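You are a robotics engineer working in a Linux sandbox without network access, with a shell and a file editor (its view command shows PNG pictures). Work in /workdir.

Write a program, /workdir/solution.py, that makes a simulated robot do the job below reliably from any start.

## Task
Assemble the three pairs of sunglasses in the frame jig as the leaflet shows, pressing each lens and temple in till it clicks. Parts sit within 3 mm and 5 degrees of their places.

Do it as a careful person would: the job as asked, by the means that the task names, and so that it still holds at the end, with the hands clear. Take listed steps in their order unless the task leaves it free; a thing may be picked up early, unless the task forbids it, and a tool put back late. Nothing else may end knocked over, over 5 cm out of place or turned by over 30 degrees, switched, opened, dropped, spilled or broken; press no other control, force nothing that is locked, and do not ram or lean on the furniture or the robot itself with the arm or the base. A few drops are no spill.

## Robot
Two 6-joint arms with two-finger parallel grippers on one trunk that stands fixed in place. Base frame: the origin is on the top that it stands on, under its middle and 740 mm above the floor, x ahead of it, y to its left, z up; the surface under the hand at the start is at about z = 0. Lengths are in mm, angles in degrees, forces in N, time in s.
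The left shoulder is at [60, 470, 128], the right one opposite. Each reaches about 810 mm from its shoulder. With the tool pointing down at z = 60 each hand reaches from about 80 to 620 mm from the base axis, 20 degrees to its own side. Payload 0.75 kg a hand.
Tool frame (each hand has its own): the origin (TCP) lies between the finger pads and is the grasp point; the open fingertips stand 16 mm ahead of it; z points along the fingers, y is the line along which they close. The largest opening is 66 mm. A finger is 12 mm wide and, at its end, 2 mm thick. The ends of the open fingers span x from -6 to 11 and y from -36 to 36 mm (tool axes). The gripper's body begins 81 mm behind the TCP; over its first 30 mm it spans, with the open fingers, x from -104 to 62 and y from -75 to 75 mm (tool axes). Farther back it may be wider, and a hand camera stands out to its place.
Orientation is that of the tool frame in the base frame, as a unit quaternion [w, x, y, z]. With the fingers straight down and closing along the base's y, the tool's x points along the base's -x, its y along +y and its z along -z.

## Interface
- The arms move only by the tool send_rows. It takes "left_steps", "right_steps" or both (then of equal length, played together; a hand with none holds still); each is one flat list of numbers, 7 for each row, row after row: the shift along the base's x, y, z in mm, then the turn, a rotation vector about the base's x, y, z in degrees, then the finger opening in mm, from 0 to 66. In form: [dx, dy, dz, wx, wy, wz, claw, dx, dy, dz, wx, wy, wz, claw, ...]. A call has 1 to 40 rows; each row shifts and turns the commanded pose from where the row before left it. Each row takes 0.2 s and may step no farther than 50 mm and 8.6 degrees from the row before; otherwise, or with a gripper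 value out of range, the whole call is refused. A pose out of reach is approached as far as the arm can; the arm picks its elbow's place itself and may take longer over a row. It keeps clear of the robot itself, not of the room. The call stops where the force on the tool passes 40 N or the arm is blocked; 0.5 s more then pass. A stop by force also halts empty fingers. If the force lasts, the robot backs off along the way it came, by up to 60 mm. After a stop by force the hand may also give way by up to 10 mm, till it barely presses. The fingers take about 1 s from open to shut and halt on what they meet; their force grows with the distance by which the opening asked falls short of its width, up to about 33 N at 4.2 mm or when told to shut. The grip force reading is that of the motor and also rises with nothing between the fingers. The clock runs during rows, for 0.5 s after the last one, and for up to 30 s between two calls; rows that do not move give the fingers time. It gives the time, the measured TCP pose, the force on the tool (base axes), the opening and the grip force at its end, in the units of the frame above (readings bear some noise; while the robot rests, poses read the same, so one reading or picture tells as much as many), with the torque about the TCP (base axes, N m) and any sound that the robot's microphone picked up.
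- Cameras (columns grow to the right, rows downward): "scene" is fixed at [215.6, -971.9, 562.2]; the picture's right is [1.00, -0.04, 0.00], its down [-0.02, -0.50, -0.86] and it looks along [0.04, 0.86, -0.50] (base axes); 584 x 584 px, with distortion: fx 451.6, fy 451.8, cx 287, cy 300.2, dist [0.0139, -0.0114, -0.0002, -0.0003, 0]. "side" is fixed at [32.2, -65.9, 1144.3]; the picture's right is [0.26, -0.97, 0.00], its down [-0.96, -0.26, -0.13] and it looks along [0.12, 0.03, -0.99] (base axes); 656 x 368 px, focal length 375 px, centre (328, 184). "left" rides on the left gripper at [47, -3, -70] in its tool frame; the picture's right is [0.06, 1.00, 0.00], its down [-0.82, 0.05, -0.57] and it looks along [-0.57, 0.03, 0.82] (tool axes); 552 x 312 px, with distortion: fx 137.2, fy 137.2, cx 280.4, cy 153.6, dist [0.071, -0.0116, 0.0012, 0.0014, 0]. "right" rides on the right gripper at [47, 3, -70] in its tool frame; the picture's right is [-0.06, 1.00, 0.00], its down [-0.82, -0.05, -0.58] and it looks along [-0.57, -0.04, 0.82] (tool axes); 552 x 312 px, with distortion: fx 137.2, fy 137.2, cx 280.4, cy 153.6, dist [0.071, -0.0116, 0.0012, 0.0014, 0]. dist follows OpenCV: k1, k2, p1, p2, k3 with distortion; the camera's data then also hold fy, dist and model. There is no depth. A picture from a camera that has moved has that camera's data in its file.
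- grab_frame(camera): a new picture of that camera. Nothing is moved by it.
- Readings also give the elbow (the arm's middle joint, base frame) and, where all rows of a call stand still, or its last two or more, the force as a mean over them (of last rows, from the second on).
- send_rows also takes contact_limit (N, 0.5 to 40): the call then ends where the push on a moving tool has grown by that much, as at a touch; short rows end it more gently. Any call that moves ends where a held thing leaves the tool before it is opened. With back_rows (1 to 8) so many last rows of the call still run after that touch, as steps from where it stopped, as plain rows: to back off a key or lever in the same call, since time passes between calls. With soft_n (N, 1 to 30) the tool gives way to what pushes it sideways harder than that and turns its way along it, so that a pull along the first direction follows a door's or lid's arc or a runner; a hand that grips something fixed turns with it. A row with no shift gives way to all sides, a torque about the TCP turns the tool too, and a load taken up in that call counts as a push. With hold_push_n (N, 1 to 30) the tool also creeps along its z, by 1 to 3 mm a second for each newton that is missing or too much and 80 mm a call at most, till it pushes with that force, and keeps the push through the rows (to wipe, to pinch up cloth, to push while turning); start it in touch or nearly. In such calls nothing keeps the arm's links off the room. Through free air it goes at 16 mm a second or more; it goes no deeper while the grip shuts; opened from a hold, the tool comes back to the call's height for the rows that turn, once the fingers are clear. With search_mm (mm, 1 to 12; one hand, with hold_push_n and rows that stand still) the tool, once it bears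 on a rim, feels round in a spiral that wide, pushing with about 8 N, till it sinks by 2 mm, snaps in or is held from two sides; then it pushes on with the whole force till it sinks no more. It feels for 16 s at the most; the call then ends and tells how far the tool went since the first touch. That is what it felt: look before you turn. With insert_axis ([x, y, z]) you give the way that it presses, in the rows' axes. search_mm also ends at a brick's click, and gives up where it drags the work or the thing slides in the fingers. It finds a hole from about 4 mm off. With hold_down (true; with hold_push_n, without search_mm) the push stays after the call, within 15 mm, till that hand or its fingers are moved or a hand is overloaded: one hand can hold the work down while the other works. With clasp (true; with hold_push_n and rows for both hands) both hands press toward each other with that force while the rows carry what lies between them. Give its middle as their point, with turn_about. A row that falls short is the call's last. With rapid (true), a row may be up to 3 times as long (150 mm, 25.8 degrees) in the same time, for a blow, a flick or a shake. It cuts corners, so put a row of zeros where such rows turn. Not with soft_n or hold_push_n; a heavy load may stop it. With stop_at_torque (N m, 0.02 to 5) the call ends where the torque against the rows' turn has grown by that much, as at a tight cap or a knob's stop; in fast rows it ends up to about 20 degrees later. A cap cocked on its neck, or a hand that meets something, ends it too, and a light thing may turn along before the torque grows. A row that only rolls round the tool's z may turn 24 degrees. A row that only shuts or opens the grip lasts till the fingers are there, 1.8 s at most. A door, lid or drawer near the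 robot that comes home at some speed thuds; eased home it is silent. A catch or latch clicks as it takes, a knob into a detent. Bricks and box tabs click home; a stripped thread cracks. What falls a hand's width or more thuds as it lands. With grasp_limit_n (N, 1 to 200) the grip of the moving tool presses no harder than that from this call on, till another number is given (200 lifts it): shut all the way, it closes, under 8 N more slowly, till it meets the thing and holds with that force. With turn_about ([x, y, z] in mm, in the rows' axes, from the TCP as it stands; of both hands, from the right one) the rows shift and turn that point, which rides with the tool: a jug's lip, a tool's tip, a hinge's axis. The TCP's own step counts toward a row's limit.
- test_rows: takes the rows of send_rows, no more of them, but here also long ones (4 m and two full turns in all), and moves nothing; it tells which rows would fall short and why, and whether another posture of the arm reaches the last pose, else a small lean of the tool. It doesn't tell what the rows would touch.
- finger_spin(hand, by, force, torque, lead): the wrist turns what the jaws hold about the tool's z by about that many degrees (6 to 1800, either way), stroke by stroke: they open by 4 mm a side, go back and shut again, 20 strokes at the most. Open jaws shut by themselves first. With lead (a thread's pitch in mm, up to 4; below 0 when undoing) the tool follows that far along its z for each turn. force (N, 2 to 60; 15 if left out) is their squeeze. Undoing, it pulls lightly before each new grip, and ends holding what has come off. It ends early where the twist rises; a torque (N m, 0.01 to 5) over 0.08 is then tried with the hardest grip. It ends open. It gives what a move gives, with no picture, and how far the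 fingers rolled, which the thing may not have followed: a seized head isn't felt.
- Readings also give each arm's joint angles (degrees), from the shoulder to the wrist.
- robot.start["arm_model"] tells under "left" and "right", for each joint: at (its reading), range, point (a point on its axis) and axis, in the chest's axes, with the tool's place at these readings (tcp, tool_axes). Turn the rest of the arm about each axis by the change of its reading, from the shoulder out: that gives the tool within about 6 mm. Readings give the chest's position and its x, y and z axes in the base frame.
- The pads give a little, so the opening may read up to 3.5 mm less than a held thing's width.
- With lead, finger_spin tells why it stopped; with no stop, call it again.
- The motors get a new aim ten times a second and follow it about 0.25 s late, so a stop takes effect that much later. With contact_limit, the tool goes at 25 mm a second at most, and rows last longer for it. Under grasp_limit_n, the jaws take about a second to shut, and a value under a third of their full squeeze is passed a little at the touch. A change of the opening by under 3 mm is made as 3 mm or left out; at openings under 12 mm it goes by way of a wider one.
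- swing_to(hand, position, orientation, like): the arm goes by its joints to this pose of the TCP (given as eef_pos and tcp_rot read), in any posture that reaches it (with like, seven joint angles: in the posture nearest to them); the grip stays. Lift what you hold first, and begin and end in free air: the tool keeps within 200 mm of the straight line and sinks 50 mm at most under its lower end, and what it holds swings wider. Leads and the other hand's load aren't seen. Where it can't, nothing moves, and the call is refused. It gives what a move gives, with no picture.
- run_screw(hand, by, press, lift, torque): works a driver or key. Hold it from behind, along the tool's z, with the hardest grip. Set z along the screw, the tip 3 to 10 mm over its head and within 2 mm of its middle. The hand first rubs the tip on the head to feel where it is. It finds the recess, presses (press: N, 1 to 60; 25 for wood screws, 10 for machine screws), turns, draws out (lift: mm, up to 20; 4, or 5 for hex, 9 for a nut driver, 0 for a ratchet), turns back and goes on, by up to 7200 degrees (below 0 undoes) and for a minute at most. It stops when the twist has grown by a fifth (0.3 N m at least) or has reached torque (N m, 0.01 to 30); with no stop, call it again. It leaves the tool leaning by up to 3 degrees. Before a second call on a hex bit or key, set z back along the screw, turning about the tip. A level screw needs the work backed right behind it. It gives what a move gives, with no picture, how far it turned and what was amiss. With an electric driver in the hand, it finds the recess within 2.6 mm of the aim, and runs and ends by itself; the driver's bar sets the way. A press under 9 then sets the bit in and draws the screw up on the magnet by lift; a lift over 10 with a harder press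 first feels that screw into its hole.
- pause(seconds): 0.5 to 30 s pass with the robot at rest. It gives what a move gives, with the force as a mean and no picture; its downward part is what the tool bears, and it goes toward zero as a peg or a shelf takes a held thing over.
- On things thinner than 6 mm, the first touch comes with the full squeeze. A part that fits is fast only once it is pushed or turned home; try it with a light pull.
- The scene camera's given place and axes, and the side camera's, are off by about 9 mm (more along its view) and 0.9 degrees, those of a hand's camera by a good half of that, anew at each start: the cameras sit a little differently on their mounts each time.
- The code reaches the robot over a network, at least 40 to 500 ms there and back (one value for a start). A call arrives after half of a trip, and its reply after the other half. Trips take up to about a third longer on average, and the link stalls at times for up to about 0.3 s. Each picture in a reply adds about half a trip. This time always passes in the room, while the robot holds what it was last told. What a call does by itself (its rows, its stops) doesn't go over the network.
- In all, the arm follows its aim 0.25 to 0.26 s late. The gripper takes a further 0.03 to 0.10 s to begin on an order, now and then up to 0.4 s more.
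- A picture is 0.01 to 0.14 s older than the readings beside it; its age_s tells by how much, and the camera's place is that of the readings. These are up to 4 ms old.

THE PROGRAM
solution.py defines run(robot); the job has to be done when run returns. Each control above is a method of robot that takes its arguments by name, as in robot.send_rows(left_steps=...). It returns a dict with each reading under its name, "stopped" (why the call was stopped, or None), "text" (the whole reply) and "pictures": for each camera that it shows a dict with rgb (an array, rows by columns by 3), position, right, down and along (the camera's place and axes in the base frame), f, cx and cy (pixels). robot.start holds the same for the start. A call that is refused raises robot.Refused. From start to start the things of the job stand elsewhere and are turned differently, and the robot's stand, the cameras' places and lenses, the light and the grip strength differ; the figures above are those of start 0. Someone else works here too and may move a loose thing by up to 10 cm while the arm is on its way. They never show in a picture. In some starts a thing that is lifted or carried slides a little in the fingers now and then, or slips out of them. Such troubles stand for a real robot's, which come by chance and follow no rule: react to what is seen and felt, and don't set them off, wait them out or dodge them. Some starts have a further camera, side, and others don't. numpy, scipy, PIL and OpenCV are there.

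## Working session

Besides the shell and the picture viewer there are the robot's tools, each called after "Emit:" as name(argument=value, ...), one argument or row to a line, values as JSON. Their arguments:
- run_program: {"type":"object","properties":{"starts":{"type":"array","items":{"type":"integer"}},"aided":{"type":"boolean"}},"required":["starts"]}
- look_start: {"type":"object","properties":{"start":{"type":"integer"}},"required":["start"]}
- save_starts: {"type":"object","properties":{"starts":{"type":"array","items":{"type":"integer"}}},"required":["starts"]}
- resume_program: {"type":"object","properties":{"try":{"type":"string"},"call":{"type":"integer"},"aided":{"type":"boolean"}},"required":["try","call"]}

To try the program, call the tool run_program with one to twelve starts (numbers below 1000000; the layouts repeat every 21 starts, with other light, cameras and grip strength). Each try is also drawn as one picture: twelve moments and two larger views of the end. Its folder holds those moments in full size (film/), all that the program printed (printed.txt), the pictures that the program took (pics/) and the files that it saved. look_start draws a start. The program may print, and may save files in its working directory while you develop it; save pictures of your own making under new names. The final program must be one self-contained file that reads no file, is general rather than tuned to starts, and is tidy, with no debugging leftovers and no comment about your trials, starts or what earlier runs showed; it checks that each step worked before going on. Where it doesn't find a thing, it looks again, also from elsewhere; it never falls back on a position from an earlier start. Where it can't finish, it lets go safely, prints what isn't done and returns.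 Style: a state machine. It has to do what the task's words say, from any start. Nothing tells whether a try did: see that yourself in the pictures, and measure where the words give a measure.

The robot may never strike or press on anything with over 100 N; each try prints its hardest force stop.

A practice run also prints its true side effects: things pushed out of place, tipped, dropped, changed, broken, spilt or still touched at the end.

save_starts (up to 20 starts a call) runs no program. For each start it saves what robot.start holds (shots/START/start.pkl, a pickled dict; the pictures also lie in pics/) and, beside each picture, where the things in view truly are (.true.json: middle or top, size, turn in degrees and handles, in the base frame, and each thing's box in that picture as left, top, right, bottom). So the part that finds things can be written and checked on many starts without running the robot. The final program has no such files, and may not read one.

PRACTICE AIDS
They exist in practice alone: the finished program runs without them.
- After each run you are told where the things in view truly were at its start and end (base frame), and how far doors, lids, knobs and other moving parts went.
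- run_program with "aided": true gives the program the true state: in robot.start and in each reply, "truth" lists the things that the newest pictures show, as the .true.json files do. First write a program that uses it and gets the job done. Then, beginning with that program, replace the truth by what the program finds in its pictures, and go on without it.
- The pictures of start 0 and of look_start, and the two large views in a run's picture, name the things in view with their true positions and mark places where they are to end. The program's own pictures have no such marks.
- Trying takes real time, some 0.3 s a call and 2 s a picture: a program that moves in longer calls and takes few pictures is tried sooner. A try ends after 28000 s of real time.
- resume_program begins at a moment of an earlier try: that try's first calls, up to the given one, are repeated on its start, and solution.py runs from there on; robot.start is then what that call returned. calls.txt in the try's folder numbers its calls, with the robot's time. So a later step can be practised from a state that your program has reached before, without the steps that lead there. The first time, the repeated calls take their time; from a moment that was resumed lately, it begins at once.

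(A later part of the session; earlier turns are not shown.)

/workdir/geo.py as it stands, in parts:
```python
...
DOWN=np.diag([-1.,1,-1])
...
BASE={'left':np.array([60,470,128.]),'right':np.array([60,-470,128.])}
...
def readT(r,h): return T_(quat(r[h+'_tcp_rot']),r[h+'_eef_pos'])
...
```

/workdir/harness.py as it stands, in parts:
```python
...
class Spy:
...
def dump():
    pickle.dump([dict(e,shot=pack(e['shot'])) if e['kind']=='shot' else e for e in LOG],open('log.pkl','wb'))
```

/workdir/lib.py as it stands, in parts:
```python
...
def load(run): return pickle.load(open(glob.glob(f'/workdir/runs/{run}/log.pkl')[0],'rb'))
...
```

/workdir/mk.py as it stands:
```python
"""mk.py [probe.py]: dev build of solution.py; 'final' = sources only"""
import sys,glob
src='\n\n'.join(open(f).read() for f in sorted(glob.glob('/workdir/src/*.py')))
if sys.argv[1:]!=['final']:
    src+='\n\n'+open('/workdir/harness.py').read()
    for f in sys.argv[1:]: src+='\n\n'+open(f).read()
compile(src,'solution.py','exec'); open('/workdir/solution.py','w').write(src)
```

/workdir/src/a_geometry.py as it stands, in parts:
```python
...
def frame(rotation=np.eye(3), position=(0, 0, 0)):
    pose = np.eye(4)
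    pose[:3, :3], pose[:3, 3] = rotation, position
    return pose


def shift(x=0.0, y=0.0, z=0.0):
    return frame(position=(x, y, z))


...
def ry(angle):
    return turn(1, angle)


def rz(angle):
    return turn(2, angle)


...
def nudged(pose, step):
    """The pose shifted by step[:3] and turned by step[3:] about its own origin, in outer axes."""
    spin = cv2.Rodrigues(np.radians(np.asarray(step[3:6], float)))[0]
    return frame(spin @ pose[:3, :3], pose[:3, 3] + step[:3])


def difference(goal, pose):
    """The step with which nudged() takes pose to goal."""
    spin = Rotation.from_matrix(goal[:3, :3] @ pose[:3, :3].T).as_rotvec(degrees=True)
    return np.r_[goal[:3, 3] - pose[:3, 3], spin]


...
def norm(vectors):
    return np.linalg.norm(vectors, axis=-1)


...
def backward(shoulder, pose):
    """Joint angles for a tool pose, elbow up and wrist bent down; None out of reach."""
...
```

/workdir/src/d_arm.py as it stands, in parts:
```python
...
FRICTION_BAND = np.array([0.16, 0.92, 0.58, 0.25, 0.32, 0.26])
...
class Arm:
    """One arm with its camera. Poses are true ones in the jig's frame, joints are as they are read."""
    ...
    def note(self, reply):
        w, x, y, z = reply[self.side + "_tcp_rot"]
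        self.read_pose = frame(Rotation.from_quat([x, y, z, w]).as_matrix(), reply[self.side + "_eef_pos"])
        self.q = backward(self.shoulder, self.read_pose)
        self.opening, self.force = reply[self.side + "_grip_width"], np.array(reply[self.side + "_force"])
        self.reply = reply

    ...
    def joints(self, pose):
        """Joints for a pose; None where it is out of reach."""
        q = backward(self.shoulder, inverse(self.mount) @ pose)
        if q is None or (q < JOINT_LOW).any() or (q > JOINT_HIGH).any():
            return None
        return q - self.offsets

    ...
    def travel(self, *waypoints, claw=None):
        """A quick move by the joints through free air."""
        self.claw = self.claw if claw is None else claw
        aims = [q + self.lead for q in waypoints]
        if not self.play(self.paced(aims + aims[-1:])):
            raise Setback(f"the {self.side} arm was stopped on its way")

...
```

```bash
cd /workdir; cat > t6.py <<'E'
from lib import *
from geo import BASE,readT,joints
for run in ('006_start5','006_start20'):
    h='right'; A=load(run)
    L=[e for e in A if e['kind']=='move' and e['h']==h and not e['r']['stopped']]
    C=np.array([difference(frame(e['cmd'][1],e['cmd'][0]),shift(300,-70,90)@DOWN) for e in L]); M=np.array([difference(readT(e['r'],h),shift(300,-70,90)@DOWN) for e in L])
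    i0=np.argmax(abs(C[:,3])>.1)
    for a in range(3):
        s=slice(i0+20*a-1,i0+20*a+20); print('cmd ',C[s,3+a]); print('meas',M[s,3+a]); print('F   ',np.array([norm(np.array(e['r']['right_force'][:2]))*np.sign(e['r']['right_force'][1]) for e in L[s]]))
    print(M[10:40,3:].T)
E
python t6.py
```

```text
cmd  [ 0.   0.4  0.8  1.2  1.6  2.   1.6  1.2  0.8  0.4  0.  -0.4 -0.8 -1.2 -1.6 -2.  -1.6 -1.2 -0.8 -0.4 -0. ]
meas [-0.46 -0.34 -0.34  0.34  0.46  0.8   0.92  0.34 -0.11 -0.34 -0.46 -0.8  -0.8  -1.15 -1.6  -2.06 -1.95 -1.38 -1.38 -1.15 -0.8 ]
F    [ -1.7    0.76   0.     6.17   7.83  10.15   8.3    0.    -5.19  -7.21  -9.38 -10.41  -6.5  -11.32  -9.4  -11.14  -9.68   4.56   3.92   6.17   8.7 ]
cmd  [ 0.   0.4  0.8  1.2  1.6  2.   1.6  1.2  0.8  0.4  0.  -0.4 -0.8 -1.2 -1.6 -2.  -1.6 -1.2 -0.8 -0.4  0. ]
meas [ 0.11  0.34  0.92  0.92  1.38  1.72  1.72  1.15  0.92  0.8   0.23 -0.11 -0.57 -0.57 -1.03 -1.37 -1.37 -1.03 -0.57 -0.57 -0.23]
F    [ 8.7   4.86 -4.16 -4.12 -9.51 -9.93 -2.05  3.62  2.69  1.08  8.63  8.66 10.1   6.66 10.12  8.74  5.11  5.5  -4.44 -4.33 -7.06]
cmd  [ 0.   0.4  0.8  1.2  1.6  2.   1.6  1.2  0.8  0.4  0.  -0.4 -0.8 -1.2 -1.6 -2.  -1.6 -1.2 -0.8 -0.4 -0. ]
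meas [-0.11  0.34  0.8   0.8   1.38  1.95  1.95  1.72  1.03  0.8   0.57 -0.11 -0.34 -1.03 -1.26 -1.49 -1.72 -1.38 -1.03 -0.57 -0.23]
F    [-7.06 -7.4   2.83  2.72  2.62 -5.94 -7.17 -2.02 -2.21 -1.72 -2.72  0.73  0.32 -0.36 -0.72  0.64 -0.58 -0.89  0.   -0.22  0.2 ]
[[-0.23 -0.23 -0.23 -0.11 -0.11 -0.11 -0.23 -0.23 -0.23 -0.23 -0.23 -0.23 -0.23 -0.23 -0.23 -0.46 -0.46 -0.69 -0.8  -0.92 -1.03 -1.15 -1.26 -1.38 -1.49 -1.6  -1.6  -1.6  -1.6  -1.6 ]
 [-0.34 -0.34 -0.34 -0.34 -0.34 -0.34 -0.34 -0.34 -0.34 -0.34 -0.34 -0.34 -0.34 -0.34 -0.34 -0.23 -0.23 -0.11  0.    0.    0.11  0.23  0.34  0.46  0.34  0.46  0.46  0.46  0.46  0.46]
 [ 0.34  0.34  0.11 -0.   -0.   -0.   -0.    0.11  0.11  0.11  0.11  0.11  0.23  0.23  0.23  0.23  0.11  0.11  0.11  0.11  0.23  0.23  0.23  0.23  0.23  0.23  0.23  0.23  0.23  0.11]]
cmd  [ 0.   0.4  0.8  1.2  1.6  2.   1.6  1.2  0.8  0.4  0.  -0.4 -0.8 -1.2 -1.6 -2.  -1.6 -1.2 -0.8 -0.4 -0. ]
meas [-0.46 -0.46 -0.    0.23  0.34  0.57  0.57  0.46 -0.   -0.46 -0.8  -0.8  -0.8  -1.15 -1.83 -2.06 -2.06 -1.6  -1.72 -1.15 -1.03]
F    [ -5.68  -3.32   6.87   6.17   7.78   9.     8.39   1.25  -5.82  -5.55  -5.07  -9.96  -8.34 -11.36 -10.06 -10.97  -4.7    4.3    4.53   7.12   7.84]
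cmd  [ 0.   0.4  0.8  1.2  1.6  2.   1.6  1.2  0.8  0.4  0.  -0.4 -0.8 -1.2 -1.6 -2.  -1.6 -1.2 -0.8 -0.4  0. ]
meas [ 0.11  0.34  0.92  0.92  1.49  2.06  1.72  1.72  1.03  1.03  0.46  0.11 -0.11 -0.8  -0.8  -1.15 -1.15 -0.8  -0.46 -0.11  0.34]
F    [ 7.84  4.83 -4.76 -3.94 -7.6  -8.35 -5.46 -5.55  6.57  6.49  7.82  7.82  9.62  8.87  9.36  9.9   9.93  4.25  0.4  -4.3  -5.3 ]
cmd  [ 0.   0.4  0.8  1.2  1.6  2.   1.6  1.2  0.8  0.4  0.  -0.4 -0.8 -1.2 -1.6 -2.  -1.6 -1.2 -0.8 -0.4 -0. ]
meas [ 0.23  0.34  0.57  0.92  1.37  1.72  1.72  1.37  1.15  0.69  0.34 -0.11 -0.57 -0.8  -1.15 -1.6  -1.72 -1.49 -1.15 -0.69 -0.34]
F    [-5.3  -4.98 -6.    6.89 -2.38 -2.56 -1.93  1.7  -0.45 -1.3  -2.51 -0.58 -0.86  1.8  -1.17 -1.49  0.41  4.11  6.77  5.95  0.82]
[[-0.23 -0.23 -0.11 -0.   -0.    0.    0.    0.   -0.11 -0.11 -0.11 -0.11 -0.11 -0.23 -0.34 -0.46 -0.57 -0.69 -0.8  -0.92 -1.03 -1.15 -1.38 -1.38 -1.49 -1.6  -1.6  -1.6  -1.49 -1.49]
 [-0.11 -0.11 -0.11 -0.23 -0.23 -0.23 -0.23 -0.23 -0.23 -0.11 -0.23 -0.23 -0.23 -0.11  0.    0.11  0.11  0.23  0.34  0.34  0.34  0.46  0.57  0.57  0.57  0.69  0.69  0.69  0.69  0.69]
 [ 0.23  0.23  0.23  0.11  0.11  0.    0.    0.   -0.   -0.   -0.   -0.   -0.   -0.   -0.   -0.   -0.   -0.    0.11  0.11  0.11 -0.   -0.   -0.   -0.   -0.   -0.   -0.   -0.   -0.  ]]
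```

```bash
cd /workdir; cat > t7.py <<'E'
from lib import *
from geo import readT,BASE
def sequence(run,h,tol,gain,both,ptol=0.5):
    A=load(run); st=pickle.load(open(f"shots/{run.split('start')[1]}/start.pkl",'rb')); c=readT(st,h); seq=[]; a=c.copy()
    for e in A:
        if e['kind']!='send_rows' or h+'_steps' not in e['kw']: continue
        aims=[]
        for row in np.reshape(e['kw'][h+'_steps'],(-1,7)):
            for g in (nudged(c,row[:6]/2),nudged(c,row[:6])):
                d=difference(g,a)
                if both==0: a=nudged(a,np.r_[d[:3],d[3:]*(norm(d[3:])>tol)])
                else:
                    for it in range(20):
                        d=difference(g,a)
                        if norm(d[3:])<tol and norm(d[:3])<ptol: break
                        a=nudged(a,np.r_[d[:3],d[3:]*gain])
                aims.append(backward(BASE[h],a))
            c=g
        if e['r']['stopped']: break
        seq.append((np.array(aims),backward(BASE[h],readT(e['r'],h)),e['r']))
    return seq
def sim(seq,j,m,b,tau,creep):
    out=[]; q=seq[0][1][j]; last=seq[0][0][-1][j]; k=1-np.exp(-.1/tau)
    for aims,qm,r in seq[1:]:
        for v in [last]*5+list(aims[:,j])+[aims[-1,j]]*3:
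            e=v-m-q; c=min(max(e,-b),b); q+=(e-c)*k+c*creep*.1
        out.append(qm[j]-q); q=qm[j]; last=aims[-1,j]
    return np.array(out)
def fitall(S,segs):
    R=[]
    for seg in segs:
        for j in range(6):
            r=min((least_squares(lambda x:sim(S[seg],j,x[0],x[1],.1,x[2]),[m0,FRICTION_BAND[j]*.7,.05],bounds=([-3,0,0],[3,3,.5])) for m0 in (-.7,0,.5)),key=lambda r:r.cost)
            R.append([*r.x,r.fun.std()])
    return np.array(R)
if __name__=='__main__':
  for tol,gain,both,pt in ((0,1,0,0),(.3,1,0,0),(.57,1,0,0),(.57,1,1,.5),(.57,1,1,1),(.57,1,1,2),(.57,.5,1,.5),(.57,.8,1,.5),(.57,.2,1,.5)):
    R=fitall(sequence('007_start7','right',tol,gain,both,pt),(slice(9,26),slice(27,44))); print(tol,gain,both,pt,R[:,3])
E
python t7.py
```

```text
0 1 0 0 [0.05 0.1  0.19 0.1  0.14 0.18 0.03 0.07 0.22 0.25 0.19 0.24]
0.3 1 0 0 [0.05 0.1  0.19 0.1  0.14 0.17 0.03 0.08 0.22 0.27 0.17 0.26]
0.57 1 0 0 [0.05 0.13 0.2  0.14 0.21 0.22 0.03 0.08 0.23 0.27 0.23 0.32]
0.57 1 1 0.5 [0.05 0.1  0.19 0.1  0.14 0.18 0.03 0.07 0.22 0.25 0.19 0.24]
0.57 1 1 1 [0.05 0.12 0.23 0.1  0.15 0.18 0.03 0.07 0.22 0.25 0.19 0.24]
0.57 1 1 2 [0.05 0.12 0.21 0.12 0.15 0.18 0.03 0.07 0.22 0.25 0.19 0.24]
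0.57 0.5 1 0.5 [0.05 0.12 0.25 0.15 0.25 0.24 0.02 0.08 0.25 0.27 0.19 0.34]
0.57 0.8 1 0.5 [0.05 0.11 0.2  0.11 0.16 0.2  0.03 0.08 0.23 0.24 0.18 0.23]
0.57 0.2 1 0.5 [0.06 0.12 0.3  0.2  0.31 0.27 0.03 0.09 0.26 0.29 0.25 0.38]
```

```bash
cd /workdir; cat > p2.py <<'E'
def run(robot):
  robot=Spy(robot); L,R=Arm(robot,'left'),Arm(robot,'right')
  try:
    def step(d):
        R.command=nudged(R.command,np.array(d,float)); R.note(robot.send_rows(right_steps=[float(v) for v in d]+[66.])); return difference(R.read_pose,base)
    base=R.read_pose
    print('zero',step([0]*6),step([0]*6))
    for a,s,n in ((5,.1,26),(3,.1,26),(0,.2,26)):
        e=np.eye(6)[a]; step(e*s*20); M=np.array([step(e*s) for i in range(n)]); print(a,M[:,a]); step(-e*s*(20+n))
    base=shift(330,-250,200)@rz(63.3)@DOWN@ry(-21.7)
    R.travel(R.joints(base))
    for a,s,n in ((5,.1,26),):
        e=np.eye(6)[a]; step(e*s*20); M=np.array([step(e*s) for i in range(n)]); print(a,M[:,3:].T)
  finally: dump()
E
python mk.py p2.py
```

```text
(no output)
```

Emit:
run_program(
  starts=[7],
)

```text
start 7: the program ran to its end; ended at 136 s after 114 calls; force stops 0; side effects: none; picture: runs/008_start7/film.png
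truly, at the start (base frame, mm): black sunglass front middle [320.0, 26.0, 18.0], turned 41.0 degrees; brown sunglass front middle [430.0, 201.0, 24.0], turned 114.0 degrees; red sunglass front middle [208.0, 217.0, 15.0], turned -30.0 degrees; green left-hand lens middle [419.0, -127.0, 25.0], turned -90.0 degrees; green right-hand lens middle [419.0, -201.0, 25.0], turned -90.0 degrees; orange left-hand lens middle [267.0, -127.0, 25.0], turned -90.0 degrees; orange right-hand lens middle [267.0, -201.0, 25.0], turned -90.0 degrees; grey left-hand lens middle [343.0, -127.0, 25.0], turned -90.0 degrees; grey right-hand lens middle [343.0, -201.0, 25.0], turned -90.0 degrees; black left-hand plug-in temple middle [515.0, -259.0, 4.0], turned 166.0 degrees; black right-hand plug-in temple middle [436.0, -417.0, 3.0], turned 38.0 degrees; brown left-hand plug-in temple middle [195.0, -76.0, 8.0], turned -58.0 degrees; brown right-hand plug-in temple middle [541.0, -322.0, 4.0], turned 177.0 degrees; red left-hand plug-in temple middle [212.0, -417.0, 4.0], turned -175.0 degrees; red right-hand plug-in temple middle [113.0, -227.0, 3.0], turned 2.0 degrees; temple holder middle [375.0, -322.0, 17.0], turned -90.0 degrees
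truly, at the end (base frame, mm): black sunglass front middle [320.0, 26.0, 18.0], turned 41.0 degrees; brown sunglass front middle [430.0, 201.0, 24.0], turned 114.0 degrees; red sunglass front middle [208.0, 217.0, 15.0], turned -30.0 degrees; green left-hand lens middle [419.0, -127.0, 25.0], turned -90.0 degrees; green right-hand lens middle [419.0, -201.0, 25.0], turned -90.0 degrees; orange left-hand lens middle [267.0, -127.0, 25.0], turned -90.0 degrees; orange right-hand lens middle [267.0, -201.0, 25.0], turned -90.0 degrees; grey left-hand lens middle [343.0, -127.0, 25.0], turned -90.0 degrees; grey right-hand lens middle [343.0, -201.0, 25.0], turned -90.0 degrees; black left-hand plug-in temple middle [515.0, -259.0, 4.0], turned 166.0 degrees; black right-hand plug-in temple middle [436.0, -417.0, 3.0], turned 38.0 degrees; brown left-hand plug-in temple middle [195.0, -76.0, 8.0], turned -58.0 degrees; brown right-hand plug-in temple middle [541.0, -322.0, 4.0], turned 177.0 degrees; red left-hand plug-in temple middle [212.0, -417.0, 4.0], turned -175.0 degrees; red right-hand plug-in temple middle [113.0, -227.0, 3.0], turned 2.0 degrees; temple holder middle [375.0, -322.0, 17.0], turned -90.0 degrees
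zero [0.1 0.  0.  0.  0.  0. ] [0. 0. 0. 0. 0. 0.]
5 [1.72 1.72 2.18 2.06 2.41 2.52 2.52 2.52 2.52 2.75 2.75 2.75 2.75 3.09 3.09 3.09 3.32 3.32 3.32 3.78 3.78 4.24 4.24 4.24 4.24 4.24]
3 [1.83 1.83 2.06 2.29 2.29 2.41 2.4  2.4  2.63 2.63 2.86 2.86 2.86 2.98 3.21 3.21 3.21 3.43 3.43 3.66 3.66 3.78 3.78 3.9  4.24 4.35]
0 [1.9 2.  2.1 2.6 2.7 2.9 3.  3.1 3.6 3.7 3.8 3.9 4.  4.3 4.6 4.8 4.9 5.  5.2 5.3 5.6 5.8 6.  6.1 6.6 7.1]
5 [[ 0.71  0.71  0.71  0.71  0.77  0.77  0.47  0.6   0.93  0.93  0.83  0.99  0.99  0.99  0.99  0.99  0.99  0.99  0.99  1.01  1.01  1.03  1.03  1.05  1.05  1.05]
 [ 0.22  0.22  0.22  0.22  0.12  0.12  0.28  0.23  0.22  0.22  0.16  0.13  0.13  0.18  0.18  0.18  0.18  0.18  0.18  0.02  0.02  0.03  0.03 -0.17 -0.17 -0.17]
 [ 2.17  2.17  2.17  2.17  2.16  2.16  2.58  2.68  3.19  3.19  3.17  3.18  3.18  3.77  3.77  3.77  3.77  3.77  3.77  4.16  4.16  4.07  4.07  4.62  4.62  4.62]]
```

```bash
cd /workdir; ls; wc -l src/*.py *.py; ls runs
```

```text
G.pkl
__pycache__
al_005_start20.pkl
al_005_start5.pkl
ba.py
cal.pkl
dev.py
fing.pkl
fing1.py
fing2.py
fing3.py
fing4.py
fing80.pkl
fingx.pkl
geo.py
harness.py
jig3.py
jigmap.pkl
jigmap.py
jigmap2.py
kin1.py
lib.py
mk.py
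p1.py
p2.py
p_common.py
pics
runs
shots
solution.py
src
start0
t1.py
t2.py
t3.py
t4.py
t5.py
t6.py
t7.py
util.py
v
views.pkl
  134 src/a_geometry.py
   42 src/b_models.py
  282 src/c_vision.py
  102 src/d_arm.py
   40 src/e_calibration.py
   37 ba.py
   30 dev.py
   18 fing1.py
   22 fing2.py
   34 fing3.py
   33 fing4.py
   58 geo.py
   25 harness.py
   44 jig3.py
   72 jigmap.py
   48 jigmap2.py
   40 kin1.py
   29 lib.py
    7 mk.py
   24 p1.py
   14 p2.py
   19 p_common.py
  651 solution.py
   20 t1.py
   33 t2.py
    5 t3.py
   17 t4.py
   18 t5.py
   10 t6.py
   38 t7.py
   47 util.py
 1993 total
002_start1
004_start1
005_start20
005_start5
006_start20
006_start5
007_start7
008_start7
```

```bash
cd /workdir; cat src/a_geometry.py src/b_models.py src/d_arm.py
```

```text
import copy
import itertools

import cv2
import numpy as np
from scipy.optimize import least_squares
from scipy.spatial import cKDTree
from scipy.spatial.transform import Rotation


# ---------------------------------------------------------------- poses (mm, degrees)

def frame(rotation=np.eye(3), position=(0, 0, 0)):
    pose = np.eye(4)
    pose[:3, :3], pose[:3, 3] = rotation, position
    return pose


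def shift(x=0.0, y=0.0, z=0.0):
    return frame(position=(x, y, z))


def turn(axis, angle):
    c, s = np.cos(np.radians(angle)), np.sin(np.radians(angle))
    j, k = (axis + 1) % 3, (axis + 2) % 3
    pose = np.eye(4)
    pose[j, j], pose[j, k], pose[k, j], pose[k, k] = c, -s, s, c
    return pose


def rx(angle):
    return turn(0, angle)


def ry(angle):
    return turn(1, angle)


def rz(angle):
    return turn(2, angle)


def inverse(pose):
    return frame(pose[:3, :3].T, -pose[:3, :3].T @ pose[:3, 3])


def carry(pose, points):
    return np.asarray(points, float) @ pose[:3, :3].T + pose[:3, 3]


def nudged(pose, step):
    """The pose shifted by step[:3] and turned by step[3:] about its own origin, in outer axes."""
    spin = cv2.Rodrigues(np.radians(np.asarray(step[3:6], float)))[0]
    return frame(spin @ pose[:3, :3], pose[:3, 3] + step[:3])


def difference(goal, pose):
    """The step with which nudged() takes pose to goal."""
    spin = Rotation.from_matrix(goal[:3, :3] @ pose[:3, :3].T).as_rotvec(degrees=True)
    return np.r_[goal[:3, 3] - pose[:3, 3], spin]


def heading(vector):
    return np.degrees(np.arctan2(vector[1], vector[0]))


def norm(vectors):
    return np.linalg.norm(vectors, axis=-1)


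def unit(vectors):
    return vectors / np.maximum(norm(vectors)[..., None], 1e-9)


def box(xs, ys, zs):
    return np.array(list(itertools.product(xs, ys, zs)), float)


def information(*spreads):
    return np.diag(1 / np.square(np.array(spreads, float)))


# ---------------------------------------------------------------- arm kinematics

UPPER_ARM, ELBOW_OFFSET, FOREARM, HAND = 300.0, 60.0, 300.0, 199.8
JOINT_LOW = np.array([-170, -98, 14, -165, 12, -168.0])
JOINT_HIGH = np.array([170, 66, 170, 165, 121, 168.0])
DOWN = ry(180)
FLANGE = ry(90)


def links(shoulder, q):
    """Frames at the elbow, the wrist and the tool."""
    elbow = frame(position=shoulder) @ rz(q[0]) @ ry(q[1]) @ shift(ELBOW_OFFSET, 0, UPPER_ARM)
    wrist = elbow @ ry(q[2] - 90) @ shift(FOREARM) @ rx(q[3]) @ ry(q[4]) @ rx(q[5])
    return elbow, wrist, wrist @ shift(HAND) @ FLANGE


def forward(shoulder, q):
    return links(shoulder, q)[2]


def backward(shoulder, pose):
    """Joint angles for a tool pose, elbow up and wrist bent down; None out of reach."""
    wrist = pose[:3, 3] - HAND * pose[:3, 2] - shoulder
    upper, span = np.hypot(UPPER_ARM, ELBOW_OFFSET), norm(wrist)
    if not 20 < span < upper + FOREARM:
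        return None
    crank = np.degrees(np.arctan2(ELBOW_OFFSET, UPPER_ARM))
    at_shoulder = np.degrees(np.arccos((upper**2 + span**2 - FOREARM**2) / (2 * upper * span)))
    at_elbow = np.degrees(np.arccos((upper**2 + FOREARM**2 - span**2) / (2 * upper * FOREARM)))
    q1 = heading(wrist)
    q2 = heading([wrist[2], norm(wrist[:2])]) - at_shoulder - crank
    q3 = 180 - at_elbow + crank
    m = (rz(q1) @ ry(q2 + q3 - 90))[:3, :3].T @ pose[:3, :3] @ FLANGE[:3, :3].T
    q5 = np.degrees(np.arccos(np.clip(m[0, 0], -1, 1)))
    return np.array([q1, q2, q3, heading([-m[2, 0], m[1, 0]]), q5, heading([m[0, 2], m[0, 1]])])


def jacobian(shoulder, q):
    """Shift (mm) and turn (degrees) of the tool for a degree of each joint."""
    pose = forward(shoulder, q)
    return np.array([difference(forward(shoulder, q + 0.001 * step), pose) for step in np.eye(6)]).T / 0.001


def between(start, goal, count):
    """Poses evenly spaced on the straight way, the goal included."""
    step = difference(goal, start)
    return [nudged(start, step * k / count) for k in range(1, count + 1)]


def steps_needed(start, goal, length, angle):
    step = difference(goal, start)
    return int(np.ceil(max(norm(step[:3]) / length, norm(step[3:]) / angle, 1e-6)))
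# ---------------------------------------------------------------- shapes of the things

def oval(harmonics, angles):
    """Points of a closed curve given by the Fourier terms of its radius."""
    radius = harmonics[0] + sum(c * np.cos(k * angles) + s * np.sin(k * angles)
                                for k, (c, s) in enumerate(harmonics[1:], 1))
    return np.c_[radius * np.cos(angles), radius * np.sin(angles)]


JIG_TOP, STATIONS = 12.0, (80.0, 0.0, -80.0)
PRINTED_EYE = (27.67, (0, 0.72), (-2.32, -0.37), (-1.57, 0.01), (-0.89, 0.01), (0.47, -0.12), (0.28, 0.08), (0.1, 0))
JIG_PLATE = box((-125.3, 122.7), (-97, 97), (0, JIG_TOP))


def printed_lines():
    angles = np.linspace(0, 2 * np.pi, 44, endpoint=False)
    ring, ahead = oval(PRINTED_EYE, angles), oval(PRINTED_EYE, angles + 0.01)
    points, tangents = [], []
    for station, side in itertools.product(STATIONS, (-1, 1)):
        points.append(np.c_[(ring + [station, 34.5]) * [1, side], np.full(len(ring), JIG_TOP)])
        tangents.append(np.c_[unit(ahead - ring) * [1, side], np.zeros(len(ring))])
    return np.concatenate(points), np.concatenate(tangents)


def prism(profile, ys):
    """Corners of an (x, z) profile drawn out along y."""
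    return np.array([(x, y, z) for y in ys for x, z in profile], float)


FINGERTIP, SHUT_OVERLAP = 16.9, 2.1
FINGER = [
    np.r_[box((-1.44, 8.58), (-0.13, 1.82), [FINGERTIP]),
          [(-31.2, 8.29, -65.8), (13.2, 8.29, -65.8), (18.7, 23.92, -33.7), (-15.4, 23.92, -29.8), (14.6, 23.92, -65.8)]],
    prism([(17.7, -58.7), (21.2, -58.0), (23.9, -56.4), (25.4, -54.8), (26.5, -52.9), (27.1, -50.8),
           (27.4, -48.3), (26.9, -45.5), (25.4, -42.5), (16.6, -33.2)], (12, 26.51)),
    box((-0.4, 19.6), (12, 26.51), (-71.8, -54.8)),
]


def fingers(opening):
    half = (opening if opening > 0.3 else -SHUT_OVERLAP) / 2
    return [(piece + [0, half, 0]) * [1, side, 1] for side in (1, -1) for piece in FINGER]
# ---------------------------------------------------------------- an arm

class Setback(Exception):
    """A step did not go as planned and has to be tried anew."""


FRICTION_BAND = np.array([0.16, 0.92, 0.58, 0.25, 0.32, 0.26])
JOINT_STIFFNESS = np.radians([43.0, 265.0, 227.0, 78.0, 37.0, 10.4])
OPEN = 66.0


class Arm:
    """One arm with its camera. Poses are true ones in the jig's frame, joints are as they are read."""

    def __init__(self, robot, side):
        self.robot, self.side, self.sign = robot, side, 1 if side == "left" else -1
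        start = robot.start
        self.shoulder = np.add(start["chest position"], start["arm_model"][side]["point"][1])
        self.mount, self.offsets = np.eye(4), np.zeros(6)
        self.claw, self.lead = OPEN, np.array([0, -0.4, -0.7, 0, 0, 0.0])
        self.note(start)
        self.command = self.read_pose
        self.read_camera = self.camera = inverse(self.read_pose) @ Shot(start["pictures"][side]).pose

    def note(self, reply):
        w, x, y, z = reply[self.side + "_tcp_rot"]
        self.read_pose = frame(Rotation.from_quat([x, y, z, w]).as_matrix(), reply[self.side + "_eef_pos"])
        self.q = backward(self.shoulder, self.read_pose)
        self.opening, self.force = reply[self.side + "_grip_width"], np.array(reply[self.side + "_force"])
        self.reply = reply

    def place(self, q):
        return self.mount @ forward(self.shoulder, q + self.offsets)

    @property
    def pose(self):
        return self.place(self.q)

    def joints(self, pose):
        """Joints for a pose; None where it is out of reach."""
        q = backward(self.shoulder, inverse(self.mount) @ pose)
        if q is None or (q < JOINT_LOW).any() or (q > JOINT_HIGH).any():
            return None
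        return q - self.offsets

    def play(self, aims, **options):
        """Sends one row for each joint aim; tells whether all of them ran."""
        for first in range(0, len(aims), 40):
            rows = []
            for aim in aims[first:first + 40]:
                goal = forward(self.shoulder, aim)
                rows += [*difference(goal, self.command), self.claw]
                self.command = goal
            self.note(self.robot.send_rows(**{self.side + "_steps": [float(v) for v in rows]}, **options))
            if self.reply["stopped"]:
                self.command = self.read_pose
                return False
        return True

    def paced(self, aims, length=45.0, angle=8.2):
        """The aims with as many between them as the limits of a row ask for."""
        rows, last = [], backward(self.shoulder, self.command)
        for aim in aims:
            ways = [forward(self.shoulder, q) for q in np.linspace(last, aim, 9)]
            longest = np.max([(norm(step[:3]) / length, norm(step[3:]) / angle)
                              for step in map(difference, ways[1:], ways)])
            rows += list(np.linspace(last, aim, int(8 * longest) + 2)[1:])
            last = aim
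        return rows

    def travel(self, *waypoints, claw=None):
        """A quick move by the joints through free air."""
        self.claw = self.claw if claw is None else claw
        aims = [q + self.lead for q in waypoints]
        if not self.play(self.paced(aims + aims[-1:])):
            raise Setback(f"the {self.side} arm was stopped on its way")

    def glide(self, goal, pace=6.0, claw=None, **options):
        """A straight move in which each joint's aim leads it by its friction; tells whether it got through."""
        self.claw = self.claw if claw is None else claw
        path = [self.q] + [self.joints(p) for p in between(self.pose, goal, steps_needed(self.pose, goal, pace, pace / 2))]
        if any(q is None for q in path):
            raise Setback(f"the {self.side} arm cannot reach that far")
        ways = np.clip(np.diff(path, axis=0) * (len(path) - 1) / 0.04, -1, 1)
        aims = [q + self.lead + way * FRICTION_BAND for q, way in zip(path, [ways[0], *ways])]
        if not self.play(self.paced(aims + 2 * aims[-1:] + [path[-1] + self.lead]), **options):
            return False
        self.miss = path[-1] - self.q
        return True

    def look(self):
        """A picture with the fingers masked out."""
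        shot = Shot(self.robot.grab_frame(camera=self.side)["pictures"][self.side])
        self.q = shot.q = backward(self.shoulder, shot.pose @ inverse(self.read_camera))
        shot.opening, shot.tool = self.opening, self.pose
        shot.pose = shot.tool @ self.camera
        shot.free &= 1 - shot.cover(fingers(self.opening), shot.tool, 2)
        return shot

    def viewpoint(self, target, distance, yaw, tilt=0.0, lean=0.0):
        """Tool pose from which the camera has a clear sight of a point."""
        return shift(*target) @ rz(yaw) @ DOWN @ ry(-tilt) @ rx(lean) @ shift(0.1 * distance - 47, 0, 70 - distance)
```

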